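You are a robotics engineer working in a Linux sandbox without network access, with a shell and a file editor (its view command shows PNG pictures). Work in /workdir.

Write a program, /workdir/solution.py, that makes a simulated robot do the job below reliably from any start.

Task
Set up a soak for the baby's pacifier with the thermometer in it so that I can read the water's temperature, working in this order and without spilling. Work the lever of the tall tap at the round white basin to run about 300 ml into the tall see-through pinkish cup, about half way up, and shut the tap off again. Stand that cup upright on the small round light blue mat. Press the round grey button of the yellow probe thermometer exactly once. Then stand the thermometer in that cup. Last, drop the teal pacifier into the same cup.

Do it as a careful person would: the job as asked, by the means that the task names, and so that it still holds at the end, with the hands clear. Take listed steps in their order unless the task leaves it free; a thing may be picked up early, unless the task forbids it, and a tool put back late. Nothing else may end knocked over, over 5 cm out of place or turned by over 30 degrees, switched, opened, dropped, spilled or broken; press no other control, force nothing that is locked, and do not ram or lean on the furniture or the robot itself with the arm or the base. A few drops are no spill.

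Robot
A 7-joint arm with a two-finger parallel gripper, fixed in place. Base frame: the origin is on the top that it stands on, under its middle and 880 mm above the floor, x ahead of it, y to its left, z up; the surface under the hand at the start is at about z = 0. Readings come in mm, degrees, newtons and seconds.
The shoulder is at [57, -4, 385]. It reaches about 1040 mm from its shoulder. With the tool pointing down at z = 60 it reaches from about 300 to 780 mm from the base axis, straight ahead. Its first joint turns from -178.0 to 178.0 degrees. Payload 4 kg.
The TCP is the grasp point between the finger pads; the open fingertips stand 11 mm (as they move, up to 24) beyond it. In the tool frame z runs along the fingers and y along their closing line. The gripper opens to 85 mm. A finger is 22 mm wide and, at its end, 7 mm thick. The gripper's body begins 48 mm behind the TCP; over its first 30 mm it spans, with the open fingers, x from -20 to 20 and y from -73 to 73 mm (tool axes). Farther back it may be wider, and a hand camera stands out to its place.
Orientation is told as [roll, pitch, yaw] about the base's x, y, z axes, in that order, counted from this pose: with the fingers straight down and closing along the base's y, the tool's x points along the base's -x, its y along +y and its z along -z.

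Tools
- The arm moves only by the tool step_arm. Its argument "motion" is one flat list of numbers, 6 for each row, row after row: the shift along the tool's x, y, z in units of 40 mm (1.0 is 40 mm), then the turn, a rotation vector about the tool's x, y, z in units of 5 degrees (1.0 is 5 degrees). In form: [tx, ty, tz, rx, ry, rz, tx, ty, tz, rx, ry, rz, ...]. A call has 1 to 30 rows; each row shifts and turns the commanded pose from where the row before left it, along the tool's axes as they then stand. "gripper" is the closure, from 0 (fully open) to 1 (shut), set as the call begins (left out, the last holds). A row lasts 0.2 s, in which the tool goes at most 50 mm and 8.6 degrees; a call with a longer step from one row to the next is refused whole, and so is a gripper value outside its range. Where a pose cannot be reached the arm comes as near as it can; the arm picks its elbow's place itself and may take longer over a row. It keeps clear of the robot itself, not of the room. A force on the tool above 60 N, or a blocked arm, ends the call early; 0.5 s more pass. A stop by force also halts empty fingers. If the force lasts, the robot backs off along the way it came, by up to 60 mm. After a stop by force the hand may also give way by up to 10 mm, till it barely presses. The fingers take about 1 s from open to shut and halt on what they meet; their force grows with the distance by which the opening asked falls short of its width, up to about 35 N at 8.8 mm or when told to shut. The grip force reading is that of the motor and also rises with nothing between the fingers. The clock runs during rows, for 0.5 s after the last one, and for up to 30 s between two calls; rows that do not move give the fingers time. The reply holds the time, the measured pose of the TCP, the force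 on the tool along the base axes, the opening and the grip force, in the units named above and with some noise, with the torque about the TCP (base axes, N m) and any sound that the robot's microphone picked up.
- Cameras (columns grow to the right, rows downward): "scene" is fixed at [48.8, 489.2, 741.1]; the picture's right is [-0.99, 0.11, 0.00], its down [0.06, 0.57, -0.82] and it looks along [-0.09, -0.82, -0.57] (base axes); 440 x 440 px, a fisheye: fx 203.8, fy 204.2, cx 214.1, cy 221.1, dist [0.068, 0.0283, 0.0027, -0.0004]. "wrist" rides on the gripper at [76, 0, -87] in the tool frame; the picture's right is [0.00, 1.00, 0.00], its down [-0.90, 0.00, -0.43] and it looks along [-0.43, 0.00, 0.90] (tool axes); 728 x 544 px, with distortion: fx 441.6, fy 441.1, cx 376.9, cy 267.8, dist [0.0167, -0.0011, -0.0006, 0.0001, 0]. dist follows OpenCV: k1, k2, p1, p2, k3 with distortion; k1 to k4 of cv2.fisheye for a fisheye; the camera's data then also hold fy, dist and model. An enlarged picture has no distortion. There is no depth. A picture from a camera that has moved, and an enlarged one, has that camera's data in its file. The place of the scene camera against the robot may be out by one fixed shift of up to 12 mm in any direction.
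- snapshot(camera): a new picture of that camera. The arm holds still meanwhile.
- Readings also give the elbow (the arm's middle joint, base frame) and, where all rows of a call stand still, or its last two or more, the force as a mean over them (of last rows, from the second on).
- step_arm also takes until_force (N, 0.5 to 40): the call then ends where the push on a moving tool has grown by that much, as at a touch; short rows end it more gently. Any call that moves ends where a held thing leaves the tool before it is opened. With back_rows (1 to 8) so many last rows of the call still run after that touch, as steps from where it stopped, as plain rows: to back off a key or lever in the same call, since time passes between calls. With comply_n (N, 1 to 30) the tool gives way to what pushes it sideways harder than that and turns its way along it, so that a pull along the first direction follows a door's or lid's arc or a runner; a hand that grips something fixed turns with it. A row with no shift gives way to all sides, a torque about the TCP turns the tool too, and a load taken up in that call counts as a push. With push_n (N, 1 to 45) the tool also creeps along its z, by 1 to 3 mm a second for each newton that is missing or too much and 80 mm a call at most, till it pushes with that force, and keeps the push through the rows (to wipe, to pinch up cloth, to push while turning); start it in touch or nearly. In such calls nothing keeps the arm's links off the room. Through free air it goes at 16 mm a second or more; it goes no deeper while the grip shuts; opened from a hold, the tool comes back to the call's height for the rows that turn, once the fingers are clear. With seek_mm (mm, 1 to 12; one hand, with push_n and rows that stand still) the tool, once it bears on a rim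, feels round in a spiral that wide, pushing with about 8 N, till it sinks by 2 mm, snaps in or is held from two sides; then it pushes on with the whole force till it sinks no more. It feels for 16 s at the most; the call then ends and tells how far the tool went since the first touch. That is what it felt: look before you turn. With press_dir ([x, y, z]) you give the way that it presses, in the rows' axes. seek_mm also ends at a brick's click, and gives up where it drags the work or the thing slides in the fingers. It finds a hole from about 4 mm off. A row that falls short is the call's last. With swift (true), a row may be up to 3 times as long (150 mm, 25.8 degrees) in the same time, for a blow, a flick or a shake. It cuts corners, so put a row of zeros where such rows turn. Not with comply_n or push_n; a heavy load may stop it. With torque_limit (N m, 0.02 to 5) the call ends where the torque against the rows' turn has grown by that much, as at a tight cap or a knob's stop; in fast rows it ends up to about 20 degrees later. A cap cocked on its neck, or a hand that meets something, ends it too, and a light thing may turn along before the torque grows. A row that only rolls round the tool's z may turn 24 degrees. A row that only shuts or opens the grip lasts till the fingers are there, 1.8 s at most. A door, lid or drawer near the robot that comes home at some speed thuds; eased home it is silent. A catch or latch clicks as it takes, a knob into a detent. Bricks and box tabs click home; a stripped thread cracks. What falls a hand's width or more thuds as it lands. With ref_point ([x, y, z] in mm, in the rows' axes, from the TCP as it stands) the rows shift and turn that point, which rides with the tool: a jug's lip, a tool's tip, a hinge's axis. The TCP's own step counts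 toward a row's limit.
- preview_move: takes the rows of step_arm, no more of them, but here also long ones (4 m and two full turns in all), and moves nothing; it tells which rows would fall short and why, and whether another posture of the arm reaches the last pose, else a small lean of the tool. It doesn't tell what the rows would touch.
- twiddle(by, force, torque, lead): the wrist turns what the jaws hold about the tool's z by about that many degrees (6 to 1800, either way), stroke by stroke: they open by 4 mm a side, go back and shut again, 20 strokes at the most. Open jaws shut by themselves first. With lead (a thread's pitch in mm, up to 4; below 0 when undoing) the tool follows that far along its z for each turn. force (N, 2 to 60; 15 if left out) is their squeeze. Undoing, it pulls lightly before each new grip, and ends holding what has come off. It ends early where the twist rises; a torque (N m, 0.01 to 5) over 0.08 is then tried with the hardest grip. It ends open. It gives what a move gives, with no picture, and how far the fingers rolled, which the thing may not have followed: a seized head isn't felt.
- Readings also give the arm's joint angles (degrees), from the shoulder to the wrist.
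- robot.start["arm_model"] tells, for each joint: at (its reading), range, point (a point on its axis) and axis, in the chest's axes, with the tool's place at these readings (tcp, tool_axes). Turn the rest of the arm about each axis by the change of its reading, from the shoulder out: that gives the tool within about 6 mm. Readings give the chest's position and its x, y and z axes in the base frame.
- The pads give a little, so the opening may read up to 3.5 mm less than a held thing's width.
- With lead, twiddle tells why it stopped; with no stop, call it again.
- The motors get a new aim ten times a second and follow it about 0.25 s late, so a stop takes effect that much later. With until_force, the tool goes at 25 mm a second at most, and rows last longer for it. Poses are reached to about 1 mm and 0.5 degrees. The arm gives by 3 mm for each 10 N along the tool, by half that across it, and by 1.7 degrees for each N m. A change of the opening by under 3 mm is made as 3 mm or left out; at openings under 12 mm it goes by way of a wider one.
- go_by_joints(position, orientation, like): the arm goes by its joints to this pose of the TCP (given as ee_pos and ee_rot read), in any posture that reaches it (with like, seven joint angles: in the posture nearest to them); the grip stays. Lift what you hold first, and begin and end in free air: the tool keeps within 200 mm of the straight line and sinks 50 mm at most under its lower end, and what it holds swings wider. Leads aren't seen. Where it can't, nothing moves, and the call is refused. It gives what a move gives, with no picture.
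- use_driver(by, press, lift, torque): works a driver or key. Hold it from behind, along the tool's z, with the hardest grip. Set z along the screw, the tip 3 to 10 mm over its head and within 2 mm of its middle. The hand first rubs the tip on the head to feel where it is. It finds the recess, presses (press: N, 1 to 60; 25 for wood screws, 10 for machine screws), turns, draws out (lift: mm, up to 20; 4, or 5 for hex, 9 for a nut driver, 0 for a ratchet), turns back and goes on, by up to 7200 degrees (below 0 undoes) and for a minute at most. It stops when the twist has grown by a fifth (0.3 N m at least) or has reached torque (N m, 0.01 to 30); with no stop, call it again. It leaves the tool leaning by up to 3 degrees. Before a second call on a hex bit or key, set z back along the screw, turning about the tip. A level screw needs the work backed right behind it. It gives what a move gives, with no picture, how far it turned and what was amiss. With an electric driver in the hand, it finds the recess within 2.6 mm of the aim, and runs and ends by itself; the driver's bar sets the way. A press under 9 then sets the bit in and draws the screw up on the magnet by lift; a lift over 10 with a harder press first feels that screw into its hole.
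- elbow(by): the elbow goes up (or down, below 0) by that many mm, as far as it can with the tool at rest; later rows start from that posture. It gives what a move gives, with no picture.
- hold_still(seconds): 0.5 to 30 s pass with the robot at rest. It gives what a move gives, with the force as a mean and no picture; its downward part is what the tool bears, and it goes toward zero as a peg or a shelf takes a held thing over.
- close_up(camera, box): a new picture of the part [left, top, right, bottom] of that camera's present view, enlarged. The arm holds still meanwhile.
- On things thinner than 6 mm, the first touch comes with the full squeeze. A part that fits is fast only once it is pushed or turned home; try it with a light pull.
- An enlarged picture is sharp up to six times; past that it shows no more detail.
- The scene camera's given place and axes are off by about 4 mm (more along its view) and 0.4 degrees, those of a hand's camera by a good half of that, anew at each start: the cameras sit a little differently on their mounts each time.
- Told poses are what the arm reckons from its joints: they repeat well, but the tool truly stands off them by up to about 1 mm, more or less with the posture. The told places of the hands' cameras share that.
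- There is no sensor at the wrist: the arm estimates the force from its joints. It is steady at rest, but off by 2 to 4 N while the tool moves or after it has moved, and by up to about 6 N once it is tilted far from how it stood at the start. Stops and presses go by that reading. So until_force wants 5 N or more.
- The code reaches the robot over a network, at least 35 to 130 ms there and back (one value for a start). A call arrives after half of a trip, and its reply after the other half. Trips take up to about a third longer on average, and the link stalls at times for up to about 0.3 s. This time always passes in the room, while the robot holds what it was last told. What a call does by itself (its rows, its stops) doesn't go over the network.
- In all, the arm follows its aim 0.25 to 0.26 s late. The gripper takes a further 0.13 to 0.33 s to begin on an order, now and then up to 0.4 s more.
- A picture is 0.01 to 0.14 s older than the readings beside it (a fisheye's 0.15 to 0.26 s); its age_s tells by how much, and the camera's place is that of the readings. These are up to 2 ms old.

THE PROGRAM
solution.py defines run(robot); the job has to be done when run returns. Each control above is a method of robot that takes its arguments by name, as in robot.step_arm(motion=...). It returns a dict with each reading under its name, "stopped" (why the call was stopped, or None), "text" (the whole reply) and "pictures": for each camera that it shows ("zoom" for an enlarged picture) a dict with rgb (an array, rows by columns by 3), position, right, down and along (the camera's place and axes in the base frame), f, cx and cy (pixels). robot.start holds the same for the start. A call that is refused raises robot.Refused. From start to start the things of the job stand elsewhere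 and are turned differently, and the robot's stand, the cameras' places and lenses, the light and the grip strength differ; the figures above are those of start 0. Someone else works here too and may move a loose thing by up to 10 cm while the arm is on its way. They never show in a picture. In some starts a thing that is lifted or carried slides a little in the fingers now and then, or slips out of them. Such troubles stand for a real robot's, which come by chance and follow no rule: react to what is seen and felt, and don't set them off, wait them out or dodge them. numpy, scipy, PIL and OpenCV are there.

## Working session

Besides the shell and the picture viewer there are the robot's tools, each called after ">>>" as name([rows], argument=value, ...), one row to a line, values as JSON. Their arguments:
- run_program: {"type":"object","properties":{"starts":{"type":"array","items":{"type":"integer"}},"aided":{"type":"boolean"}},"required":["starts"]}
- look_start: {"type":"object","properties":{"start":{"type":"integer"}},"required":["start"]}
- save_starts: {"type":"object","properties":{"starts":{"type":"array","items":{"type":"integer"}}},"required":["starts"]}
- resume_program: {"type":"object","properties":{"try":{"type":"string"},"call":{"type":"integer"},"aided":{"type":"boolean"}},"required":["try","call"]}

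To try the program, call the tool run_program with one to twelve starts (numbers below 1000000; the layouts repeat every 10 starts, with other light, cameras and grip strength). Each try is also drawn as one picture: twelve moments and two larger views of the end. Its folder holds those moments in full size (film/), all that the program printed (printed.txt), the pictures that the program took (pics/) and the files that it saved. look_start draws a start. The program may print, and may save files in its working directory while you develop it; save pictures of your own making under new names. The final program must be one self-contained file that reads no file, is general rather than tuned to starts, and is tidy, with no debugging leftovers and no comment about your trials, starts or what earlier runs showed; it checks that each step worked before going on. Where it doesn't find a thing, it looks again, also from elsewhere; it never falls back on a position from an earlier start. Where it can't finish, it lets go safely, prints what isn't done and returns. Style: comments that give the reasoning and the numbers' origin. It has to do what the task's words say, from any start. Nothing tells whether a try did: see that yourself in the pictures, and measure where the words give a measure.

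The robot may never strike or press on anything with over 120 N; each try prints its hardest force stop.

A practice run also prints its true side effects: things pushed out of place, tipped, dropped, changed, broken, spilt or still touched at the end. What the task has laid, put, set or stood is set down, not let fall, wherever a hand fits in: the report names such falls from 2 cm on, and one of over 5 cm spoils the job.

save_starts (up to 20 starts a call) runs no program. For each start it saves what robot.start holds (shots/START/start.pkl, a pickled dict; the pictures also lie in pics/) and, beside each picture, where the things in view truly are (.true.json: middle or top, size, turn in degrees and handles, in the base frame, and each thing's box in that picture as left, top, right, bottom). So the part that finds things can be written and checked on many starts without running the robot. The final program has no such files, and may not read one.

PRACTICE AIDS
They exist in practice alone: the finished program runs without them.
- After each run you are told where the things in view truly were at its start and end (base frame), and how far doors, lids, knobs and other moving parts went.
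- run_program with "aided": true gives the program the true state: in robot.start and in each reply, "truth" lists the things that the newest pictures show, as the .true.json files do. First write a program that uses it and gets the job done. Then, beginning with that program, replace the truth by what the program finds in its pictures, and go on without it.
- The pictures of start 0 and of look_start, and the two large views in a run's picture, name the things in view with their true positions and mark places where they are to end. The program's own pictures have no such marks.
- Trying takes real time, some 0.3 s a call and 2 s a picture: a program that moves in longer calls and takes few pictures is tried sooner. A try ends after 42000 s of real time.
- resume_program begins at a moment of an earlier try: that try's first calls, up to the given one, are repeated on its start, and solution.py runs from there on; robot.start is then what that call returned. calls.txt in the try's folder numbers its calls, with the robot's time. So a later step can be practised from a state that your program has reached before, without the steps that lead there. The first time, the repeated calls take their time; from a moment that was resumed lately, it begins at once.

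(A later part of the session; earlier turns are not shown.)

```bash
cd /workdir; ls; ls src dev; cat mk.sh; wc -l src/*.py
```

```text
__pycache__
dev
m_scene0.png
m_scene1.png
m_wrist0.png
m_wrist1.png
mk.sh
pics
runs
shots
solution.py
src
start0
t1.py
dev:
E.pkl
S.pkl
T.pkl
cs_019_start113_181.npy
cs_021_start123_180.npy
cs_021_start127_179.npy
cs_024_start132_195.npy
cs_024_start133_193.npy
cs_024_start137_212.npy
dbg.py
e1.py
e2.py
ed.py
edges.py
l1.py
l10.py
l11.py
l2.py
l3.py
l4.py
l5.py
l6.py
l7.py
l8.py
l9.py
lg.sh
lib0.py
m1.py
m10.py
m2.py
m3.py
m4.py
m5.py
m6.py
m7.py
m8.py
m9.py
mc.py
mk2.py
mont.py
n1.py
n10.py
n11.py
n12.py
n2.py
n3.py
n4.py
n5.py
n6.py
n7.py
n8.py
n9.py
off.py
pic.py
plan.py
plan2.py
plan3.py
room_019_start113.pkl
room_021_start123.pkl
room_021_start127.pkl
room_024_start133.pkl
room_024_start137.pkl
rooms.pkl
show.sh
t10.py
t11.py
t12.py
t13.py
t14.py
t15.py
t16.py
t17.py
t18.py
t19.py
t2.py
t20.py
t3.py
t4.py
t5.py
t6.py
t7.py
t8.py
t9.py
x1.py

src:
a_base.py
b_arm.py
c_view.py
d_find.py
e_grips.py
f_job.py
#!/bin/bash
cd /workdir
cat src/[a-x]_*.py > solution.py
if [ "$1" != "final" ]; then cat dev/dbg.py >> solution.py; fi
python -m py_compile solution.py && wc -l solution.py
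  175 src/a_base.py
  424 src/b_arm.py
  113 src/c_view.py
  347 src/d_find.py
  158 src/e_grips.py
  546 src/f_job.py
 1763 total
```

```bash
cd /workdir; cat src/f_job.py
```

```text
# ---------------------------------------------------------------- the job

# For each loose thing: its finder, the score that counts as found (other things in this room score
# less), its shape, the distance and slant of a close look, and the openings that show it is held.
Thing = namedtuple("Thing", "find enough points distance slant widths")
THINGS = {
    "cup": Thing(find_cup, 0.52, CUP_POINTS, 360, 25, (3, 18)),
    "mat": Thing(find_mat, 0.42, lathe([(0, 0), (MAT_R, 0)]), 330, 15, None),
    "thermometer": Thing(find_thermometer, 0.53, THERMOMETER_POINTS, 280, 5, (23, 33)),
    "pacifier": Thing(find_pacifier, 0.5, PACIFIER_POINTS, 300, 10, (5, 22)),
}
# Middles of pictures (basin's frame) that together cover the counter between the basin and the robot.
COUNTER_PARTS = [(-270, -120, 0), (-200, 200, 0), (-500, 110, 0)]
MORE_PARTS = [(-170, -220, 0), (-600, 220, 0), (-380, -200, 0), (-60, 120, 0), (-620, -20, 0), (-330, 60, 0)]

WANTED_ML, CLOSE_ENOUGH_ML = 300.0, 22.0
TAP_ANGLE, USUAL_FLOW = 12.0, 18.0  # a gentle stream, and about how many ml a second that gives
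TAP_RAMP = 1.3                      # seconds' worth of water that runs while opening and shutting
ON_MAT, STILL_ON_MAT = 8.0, 14.0    # the mat is 10 wider than the cup's foot; a look may be 5 off
ATTEMPTS = 6                        # at each step of the job


class Job:
    def __init__(self, robot):
        self.robot, self.room = robot, Room()
        self.arm = Arm(robot, self.room)
        self.seen = {}         # name: the newest Sighting
        self.view = None       # the picture of the newest Sighting
        self.holding = None    # the name of what is in the hand, and the way by which it was taken
        self.way_out = []      # poses that lead back into free air
        self.lever = None      # the shut lever, as last seen
        self.tap_open = False  # until a picture has shown the lever shut again
        self.pressed = False
        self.misses = 0        # grips in a row that closed on nothing

    # ------------------------------------------------------------ looking

    def survey(self):
        """Find the basin from high up, then learn what stands on the counter."""
        arm, room = self.arm, self.room
        views = [View(self.robot.start["pictures"]["wrist"], arm)]
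        ahead = azimuth_of(arm.position - arm.model.points[1])
        for side in (0, -50, 50, -100, 100):
            try:  # upper arm upright and hand straight down: the highest view there is
                arm.swing(np.array([ahead + side, -3, 0, 85, 0, 83, np.copysign(160, arm.joints[6])]))
            except self.robot.Refused:
                continue
            views.append(arm.look())
            drain = find_drain(views[-1])
            if drain.score < 0.65:
                continue
            views.append(arm.look_at(drain.place + 200 * UP, 560, 38))
            arm.camera_shift = camera_shift(views, arm)[0]
            view = arm.look()
            drain = find_drain(view)
            basin, score = find_basin(view, drain.place)
            if drain.score > 0.65 and score > 0.5:
                break
        else:
            raise Failed("the basin and its tap were not found")
        room.set_basin(basin)
        beside = arm.look_at(basin.to_base([0, -160, 240]), 450, 50, basin.azimuth - 50)
        room.set_basin(fit_basin([view, beside], [*basin.origin[:2], basin.azimuth], [5, 5, 1.5])[0])
        for part in COUNTER_PARTS:
            self.scan(room.basin.to_base(part), 540, THINGS)
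        room.floor = 0.0

    def scan(self, target, distance, wanted=()):
        """Five pictures, from which the room learns what stands there. Of each wanted thing the best sight is kept."""
        views = self.arm.look_from_above(target, distance, (None, 0, 90, 180, 270), 45)
        self.room.add_edges(edge_points([views[i] for i in (0, 1, 3, 2, 4)]))
        for name, view in itertools.product(wanted, views[:3]):
            sighting = THINGS[name].find(view)
            if sighting.score > (self.seen[name].score if name in self.seen else THINGS[name].enough):
                self.seen[name] = sighting
        for name, sighting in self.seen.items():
            self.note(name, sighting)

    def note(self, name, sighting):
        if name == "cup":
            on_mat = "mat" in self.seen and level_distance(sighting.place, self.seen["mat"].place) < 30
            ground = BASIN_FLOOR if self.room.basin.holds(sighting.place) else MAT_HEIGHT * on_mat
            sighting = sighting._replace(place=at_height(sighting.place, ground))
        self.seen[name] = sighting
        self.room.set_thing(name, sighting.place + THINGS[name].points @ turn(UP, sighting.angle).T)
        return sighting

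    def spot(self, name, view, near=None):
        """The thing as this picture shows it, or None."""
        sighting = THINGS[name].find(view, near)
        expected = near is not None and level_distance(sighting.place, near) < 20  # then less proof will do
        if sighting.score < THINGS[name].enough * (0.8 if expected else 1.0):
            return None
        self.view = view
        return self.note(name, sighting)

    def look_closely(self, name):
        """Look where the thing last was; if it does not show, from either side and farther off."""
        thing, last = THINGS[name], self.seen[name].place
        middle = last + thing.points[:, 2].mean() * UP
        # In the basin the tap is in the way from above, and the water's level shows best aslant.
        slant = 45 if self.room.basin.holds(last) else thing.slant
        for side, farther in ((0, 0), (50, 90), (-50, 90)):
            try:
                view = self.arm.look_at(middle, thing.distance + farther, slant, azimuth_of(last) + side)
            except NoWay:
                continue
            if self.spot(name, view, last):
                return self.seen[name]
        return None

    def locate(self, name):
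        """Where the thing is now. Someone may have moved it, so the whole counter is searched if need be."""
        if name in self.seen and self.look_closely(name):
            return self.seen[name]
        for side, part in itertools.product((0, -40), COUNTER_PARTS + MORE_PARTS):
            middle = self.room.basin.to_base(part)
            try:
                view = self.arm.look_at(middle, 480, 5, azimuth_of(middle) + side)
            except NoWay:
                continue
            if self.spot(name, view) and self.look_closely(name):
                return self.seen[name]
        raise Failed(f"the {name} was not found")

    def coloured_in_cup(self, colour, heights):
        """Points of the largest thing of a colour in the cup, by two pictures from 120 mm apart; or None."""
        foot = self.seen["cup"].place
        views = self.arm.look_from_above(foot + 100 * UP, 300, azimuth_of(foot) + np.array([90, -90]), 60)
        for lump in sorted(coloured_lumps(views, colour, foot, heights), key=len, reverse=True):
            middle = np.median(lump, axis=0) - foot
            # The smallest thing, the teat, fills about 100 points.
            if len(lump) >= 50 and np.hypot(*middle[:2]) < cup_radius(middle[2]) - 5:
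                return lump
        return None

    def thermometer_in_cup(self):
        """Points of the yellow body where it stands in the cup, or None if it does not."""
        body = self.coloured_in_cup(lambda view: view.yellow > 0.35, (80, 185))
        if body is not None:
            self.seen.pop("thermometer", None)
            self.room.set("thermometer", body)
        return body

    def pacifier_in_cup(self):
        return self.coloured_in_cup(pacifier_colours, (0, CUP_HEIGHT)) is not None

    # ------------------------------------------------------------ taking and letting go

    def come_over(self, name, ways_to, opening):
        """Bring the open hand just before a thing. Returns that pose and the next, fitted to a look from there."""
        arm, room, before = self.arm, self.room, None
        check = dict(opening=opening, ignore=(name, "counter"))
        for _ in range(4):
            first = self.locate(name)
            if room.crowded(first.place):  # from farther off, tall things hide their own far sides
                self.scan(first.place, 380)
            ways, costs = ways_to(first)
            eyes = np.array([p + axes @ CAMERA_AT for (p, axes), _ in ways])
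            costs = costs + 10 * room.hides(first.place, eyes, check["ignore"])
            try:
                chosen = arm.reach(ways, costs, f"the {name}", **check)
            except NoWay:  # low edges may be false and the hand's spheres are 5 too wide, so feel the way
                room.forget_low_edges(first.place)
                chosen = arm.reach(ways, costs, f"the {name}", gap=-5, **check)
            self.way_out = [arm.entry]
            # A thing that does not show from here, but twice from farther off in one place, is just hidden.
            stayed = before is not None and level_distance(first.place, before.place) < 4
            second = self.spot(name, arm.look(), first.place) or (first if stayed else None)
            if second:
                way = ways_to(second)[0][chosen]
                if np.linalg.norm(way[0][0] - ways[chosen][0][0]) < 8:  # else its clearance is in doubt
                    arm.move(*way[0])
                    self.way_out = [way[0], arm.entry]
                    return way
            self.back_out()
            before = first
        raise Failed(f"the {name} was never where it had just been seen")

    def back_out(self, speed=150.0):
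        while self.way_out:
            pose = self.way_out.pop(0)
            if np.linalg.norm(pose[0] - self.arm.position) > 5:
                self.arm.move(*pose, speed=speed)

    def has_hold(self, name):
        low, high = THINGS[name].widths
        return low < self.arm.opening < high

    def take(self, name, ways_to, opening):
        """Close the hand on a thing. Returns the thing's place and axes in the tool frame."""
        arm = self.arm
        way = self.come_over(name, ways_to, opening)
        if arm.feel(*way[-1], force=8) and np.linalg.norm(arm.position - way[-1][0]) > 4:
            raise Failed(f"the fingers met something on their way to the {name}")
        arm.grip(0)
        if not self.has_hold(name):
            width, self.misses = arm.opening, self.misses + 1
            arm.grip(opening)
            raise Failed(f"the fingers closed to {width:.0f} mm, so not on the {name}")
        self.holding, self.misses = (name, way, opening), 0
        thing = self.seen[name]
        held = arm.axes.T @ (thing.place - arm.position), arm.axes.T @ turn(UP, thing.angle)
        points = held[0] + THINGS[name].points @ held[1].T
        points = points[np.unique(np.round(points / 16), axis=0, return_index=True)[1]]
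        arm.load = np.c_[points, np.full(len(points), 5.0)]
        self.room.forget(name)
        return held

    def check_hold(self):
        if not self.has_hold(self.holding[0]):
            raise Failed(f"the {self.holding[0]} has slipped out of the fingers")

    def release(self, way_out):
        self.arm.grip(self.holding[2])
        self.holding, self.arm.load, self.way_out = None, NO_LOAD, way_out
        self.back_out()

    def set_down(self, pose):
        """Lower what is held till it bears. If that is early, a second touch has to confirm it."""
        arm = self.arm
        for _ in range(4):
            height = arm.position[2]
            touched = arm.feel(*lifted(pose, -10), speed=15, force=6)
            self.check_hold()
            if touched and (arm.position[2] < pose[0][2] + 3 or height - arm.position[2] < 2):
                return
            if not touched:
                break
        raise Failed(f"the {self.holding[0]} did not come to stand where it should")

    def put_back(self):
        """Lay what is held where it was taken from."""
        arm, (name, way, _) = self.arm, self.holding
        self.back_out()
        if name == "cup":
            return self.carry_cup(self.seen["cup"].place)
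        arm.reach([way], [0], f"put the {name} back", gap=-20, load=NO_LOAD)
        arm.feel(*way[-1])
        self.release([way[0], arm.entry])

    def recover(self):
        """After a failure: put back what is still held, get into free air, and see that the tap is shut."""
        arm = self.arm
        arm.failed_goals += [arm.goal] if arm.goal else []
        if self.holding:
            name = self.holding[0]
            try:
                arm.grip(0)
                self.check_hold()
                self.put_back()
            except Failed:
                under = self.held_cup()[0] if name == "cup" else arm.position
                self.seen[name] = self.seen[name]._replace(place=at_height(under, self.seen[name].place[2]))
                if self.holding and self.has_hold(name):  # no way back, so straight down till it bears
                    arm.feel(at_height(arm.position, 20))
                    arm.grip(self.holding[2])
                # Straight up, till the fingers are well above the rim of a cup that stands under them.
                self.way_out = [(at_height(arm.position, max(arm.position[2], 210)), arm.axes)]
            self.holding, arm.load = None, NO_LOAD
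            self.note(name, self.seen[name])
        self.back_out()
        self.make_sure_tap_is_shut()

    # ------------------------------------------------------------ the cup

    def held_cup(self):
        """The held cup's foot if it hangs as it was meant to, and the azimuth of the grip."""
        grip, axes = cup_grip(np.zeros(3), 0)
        turned = self.arm.axes @ axes.T
        return self.arm.position - turned @ grip, azimuth_of(turned[:, 0])

    def carry_cup(self, goal):
        """Carry the held cup, upright, to stand at `goal`; or as near to that as the basin's rim allows."""
        arm, basin = self.arm, self.room.basin
        stand, near = basin.beside(goal, 2), basin.beside(goal, 16)
        ways, costs = ways_to_carry(*self.held_cup(), near, self.room)
        *way, (low, axes) = arm.choose(ways, costs, "carry the cup")
        if way:
            arm.glide(way, speed=150)
            self.check_hold()
        self.way_out = way[-1:]
        # The pinch may turn the cup toward the fingers' line, and they then close further. For each
        # mm that they are under 12 apart, its foot has swung about 4 mm ahead.
        low = low - 4 * np.clip(12 - arm.opening, 0, 5) * heading(self.held_cup()[1])
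        if arm.feel(low, axes, force=8):
            raise Failed("the cup met something on its way down")
        inward = stand - near
        if inward.any() and arm.feel(low + inward, speed=10):  # the rim is nearer than it looked
            inward = at_height(arm.position - low, 0) - 4 * heading(azimuth_of(inward))
            arm.move(low + inward)
        self.set_down((low + inward - 25 * UP, axes))
        self.note("cup", Sighting(near + inward, 1.0))
        self.release([lifted((arm.position, axes), 75)])

    def move_cup(self, goal):
        arm = self.arm
        self.take("cup", ways_to_cup, 38)
        if "thermometer" not in self.seen:  # it stands in the cup and goes along
            self.room.forget("thermometer")
        foot, up = self.seen["cup"].place, lifted((arm.position, arm.axes), 25)
        self.way_out = [up, (up[0] + self.room.basin.beside(foot, 16) - foot, up[1])]
        self.back_out(speed=60)
        self.check_hold()
        self.carry_cup(goal)

    def cup_under_spout(self):
        """See that the cup stands where the stream falls, well clear of its wall."""
        goal = at_height(self.room.basin.to_base(SPOUT), BASIN_FLOOR)
        for _ in range(4):
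            if "cup" in self.seen and not self.room.basin.holds(self.seen["cup"].place):
                self.move_cup(goal)
            elif level_distance(self.locate("cup").place, goal) < 15:
                return self.seen["cup"].place
            else:
                self.move_cup(goal)
        raise Failed("the cup does not stay under the spout")

    def mat_under_cup(self):
        """The mat if it shows under or beside the cup, else None. From above the cup hides it."""
        foot = self.locate("cup").place
        mat = find_mat_under(self.view, foot)
        for side in (30, -30):
            if mat.score < 0.55:
                mat = find_mat_under(self.arm.look_at(foot + 40 * UP, 380, 45, azimuth_of(foot) + side), foot)
        return self.note("mat", mat) if mat.score >= 0.55 else None

    def off_mat(self):
        """How far the cup is from its best place on the mat."""
        cup, mat = self.seen["cup"].place, self.seen["mat"].place
        return min(level_distance(cup, mat), 2 + level_distance(cup, self.room.basin.beside(mat, 0)))

    def cup_on_mat(self, within):
        """See that the cup stands `within` so much of the mat's middle."""
        for _ in range(4):
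            mat = None if self.room.basin.holds(self.seen["cup"].place) else self.mat_under_cup()
            if mat and self.off_mat() < within:
                return
            self.move_cup((mat or self.locate("mat")).place)
        raise Failed("the cup does not stay on the mat")

    def cup_still_on_mat(self):
        """The cup's foot, by a fresh look."""
        foot = self.locate("cup").place
        if self.off_mat() > STILL_ON_MAT:
            raise Failed("the cup has left the mat")
        return foot

    # ------------------------------------------------------------ the tap

    def see_lever(self, widest):
        """The lever as a picture from here shows it, or None if that is more open than `widest`."""
        lever = find_lever(self.arm.look(), self.room.basin)
        return lever if lever.score > 0.5 and lever.angle < widest else None

    def work_lever(self, seconds):
        """Take the lever, hold it open for some seconds (if any), and press it shut."""
        arm, basin = self.arm, self.room.basin
        ways, costs = ways_to_lever(self.lever or Sighting(basin.to_base(LEVER_PIVOT), 0.0), basin)
        chosen = arm.reach(ways, costs, "the lever", opening=42, ignore=("lever",))
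        self.way_out = [arm.entry]
        if self.tap_open:
            arm.grip(70)  # wide enough to catch a lever that was left open
        else:  # its angle reads up to 3 degrees off, but by the same from the same pose
            self.lever = self.see_lever(4.5)
            if self.lever is None:
                raise Failed("the lever was not seen shut")
        before, grip = ways_to_lever(self.lever, basin)[0][chosen]
        arm.move(*before)
        self.way_out = [before, arm.entry]
        if arm.feel(*grip, force=10):
            raise Failed("the fingers met something on their way to the lever")
        self.tap_open, angle = True, TAP_ANGLE if seconds else 0.0
        arm.grip(6)

        def poses(first, last, rows):
            return lever_poses(grip, self.lever.place, basin, np.linspace(first, last, rows + 1))

        try:
            if not 8 < arm.opening < 16:
                raise Failed(f"the fingers closed to {arm.opening:.0f} mm, so not on the lever")
            if seconds and not arm.follow(poses(0, angle, 3)[1:], start=grip):
                arm.take(self.robot.hold_still(seconds=max(seconds - TAP_RAMP, 0.5)))
        finally:
            # Aiming 2.5 degrees past upright takes up the give of the arm and the pads.
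            shutting = poses(angle, -2.5, 4)
            arm.follow(shutting[1:], start=shutting[0])
            arm.grip(42)
        arm.move(*self.way_out.pop(0))
        # A lever that has been pressed home a second time need only look shut within that error.
        self.tap_open = self.see_lever(self.lever.angle + 1.5 if seconds else 4.5) is None
        self.back_out()

    def make_sure_tap_is_shut(self):
        for _ in range(2):
            if self.tap_open:
                self.work_lever(0)
        if self.tap_open:
            raise Failed("the tap may not be shut")

    def water_in_cup(self):
        level, score = water_level(self.view, self.seen["cup"].place)
        return water_volume(level) if score > 0.4 else 0.0

    def fill_cup(self):
        """The hand cannot watch the cup from the lever, so the water is run in timed parts and measured."""
        self.cup_under_spout()
        volume, flow = self.water_in_cup(), None
        for _ in range(6):
            missing = WANTED_ML - volume
            if missing < CLOSE_ENOUGH_ML:
                print(f"The cup holds about {volume:.0f} ml.")
                return
            # Till the flow has been measured, go for half, so that twice the usual flow does no harm.
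            seconds = np.clip(missing / flow if flow else missing / 2 / USUAL_FLOW, TAP_RAMP + 0.5, 25)
            self.work_lever(float(seconds))
            self.make_sure_tap_is_shut()
            self.cup_under_spout()
            before, volume = volume, self.water_in_cup()
            if volume < before + 10:
                raise Failed("no water was seen to have run into the cup")
            flow = (volume - before) / seconds
        raise Failed(f"the cup holds only about {volume:.0f} ml")

    def stand_cup(self, again):
        # A cup that has slipped in the basin may have lost water.
        if again and self.room.basin.holds(self.locate("cup").place):
            if self.water_in_cup() < WANTED_ML - 2 * CLOSE_ENOUGH_ML:
                self.fill_cup()
        self.cup_on_mat(ON_MAT)

    # ------------------------------------------------------------ thermometer and pacifier

    def press_button(self):
        """Press till it clicks or lights up, harder each time it does neither, and never again after that."""
        arm = self.arm
        for force in (10, 20, 35):
            if self.pressed:
                break
            above, touch = self.come_over("thermometer", ways_to_button, 52)[-2:]
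            was_lit = display_is_lit(self.view, self.seen["thermometer"])
            arm.grip(0)
            arm.move(*lifted(touch, 8), speed=80)
            # Rows of 1 mm through the button's 2 mm of travel and the arm's give, then up in the same call.
            depth = int(4 + 0.3 * force)
            heights = list(range(7, -depth - 1, -1)) + [-depth + 6 * k for k in (1, 2, 3, 4)]
            arm.follow([lifted(touch, height) for height in heights], until_force=force, back_rows=4)
            self.pressed = any(line.startswith("heard") and "click" in line
                               for line in arm.reply["text"].splitlines())
            arm.move(*above)
            arm.grip(52)
            view = arm.look()
            thermometer = self.spot("thermometer", view) or self.seen["thermometer"]
            self.pressed |= bool(display_is_lit(view, thermometer) != was_lit)
            self.back_out()
        if not self.pressed:
            raise Failed("the button neither clicked nor lit the display")

    def lower_thermometer(self):
        """Take the thermometer, lower it into the cup tip first, and let it lean on the rim."""
        arm = self.arm
        held = self.take("thermometer", ways_to_thermometer, 52)
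        first, first_pose = arm.look(), (arm.position + arm.axes @ held[0], arm.axes @ held[1])
        self.back_out()
        self.check_hold()
        foot = self.cup_still_on_mat()

        def as_held_now(held):  # it may have slid in the fingers since
            self.check_hold()
            (middle, axes), score = fit_held_thermometer(
                first, first_pose, arm.look(), (arm.position + arm.axes @ held[0], arm.axes @ held[1]))
            if score < 0.5:
                raise Failed("the thermometer sits askew in the fingers")
            return arm.axes.T @ (middle - arm.position), arm.axes.T @ axes

        held = as_held_now(held)
        chosen = arm.reach(*ways_into_cup(foot, held), "the cup", opening=52, load=NO_LOAD)
        for leg in range(3):
            held = as_held_now(held)
            way = ways_into_cup(foot, held)[0][chosen]
            self.way_out = way[:leg][::-1] + [arm.entry]
            touched = arm.feel(*way[leg], force=7)
            if touched and np.linalg.norm(arm.position - way[2][0]) > 12:
                raise Failed("the thermometer met something on its way into the cup")
        self.check_hold()
        self.room.set("thermometer", arm.position + (held[0] + THERMOMETER_POINTS @ held[1].T) @ arm.axes.T)
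        self.release([way[3], lifted(way[3], 40)])

    def stand_thermometer(self, again):
        if again:
            self.cup_on_mat(STILL_ON_MAT)
        if not (again and self.thermometer_in_cup() is not None):
            self.lower_thermometer()
            if self.thermometer_in_cup() is None:
                raise Failed("the thermometer is not seen standing in the cup")

    def lower_pacifier(self):
        """Take the pacifier by its teat and let it go just inside the rim, beside the thermometer."""
        arm, body = self.arm, self.thermometer_in_cup()
        if body is None:
            raise Failed("the thermometer is no longer seen in the cup")
        away = azimuth_of(self.seen["cup"].place - body.mean(axis=0))
        # The fingertips stay above the shield, unless a miss suggests that it lies on its side.
        lowest = 3.0 if self.misses % 2 else 13.0
        held = self.take("pacifier", lambda pacifier: ways_to_pacifier(pacifier, lowest), 32)
        self.way_out.insert(0, lifted((arm.position, arm.axes), 8))
        self.back_out()
        self.check_hold()
        ways, costs = ways_to_drop(self.cup_still_on_mat(), away, held)
        above, drop = ways[arm.reach(ways, costs, "the cup", opening=32, load=NO_LOAD)]
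        self.way_out = [above, arm.entry]
        arm.feel(*drop, force=7)
        self.check_hold()
        self.release(self.way_out)

    def drop_pacifier(self, again):
        if again:
            self.cup_on_mat(STILL_ON_MAT)
        if not (again and self.pacifier_in_cup()):
            self.lower_pacifier()
            if not self.pacifier_in_cup():
                raise Failed("the pacifier is not seen in the cup")


def run(robot):
    job = Job(robot)
    steps = [("look over the counter", lambda again: job.survey()),
             ("run 300 ml into the cup", lambda again: job.fill_cup()),
             ("stand the cup on the mat", job.stand_cup),
             ("press the thermometer's button", lambda again: job.press_button()),
             ("stand the thermometer in the cup", job.stand_thermometer),
             ("drop the pacifier into the cup", job.drop_pacifier)]
    troubles = 0
    while steps and troubles <= ATTEMPTS:
        try:
            if troubles:
                job.recover()
            if troubles == ATTEMPTS:
                break
            steps[0][1](troubles > 0)
            steps, troubles = steps[1:], 0
        except (Failed, robot.Refused) as trouble:
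            print(f"Trying to {steps[0][0]}: {trouble}.")
            troubles += 1
    print("Not done: " + "; ".join(what for what, _ in steps) + "." if steps else "All done.")
```

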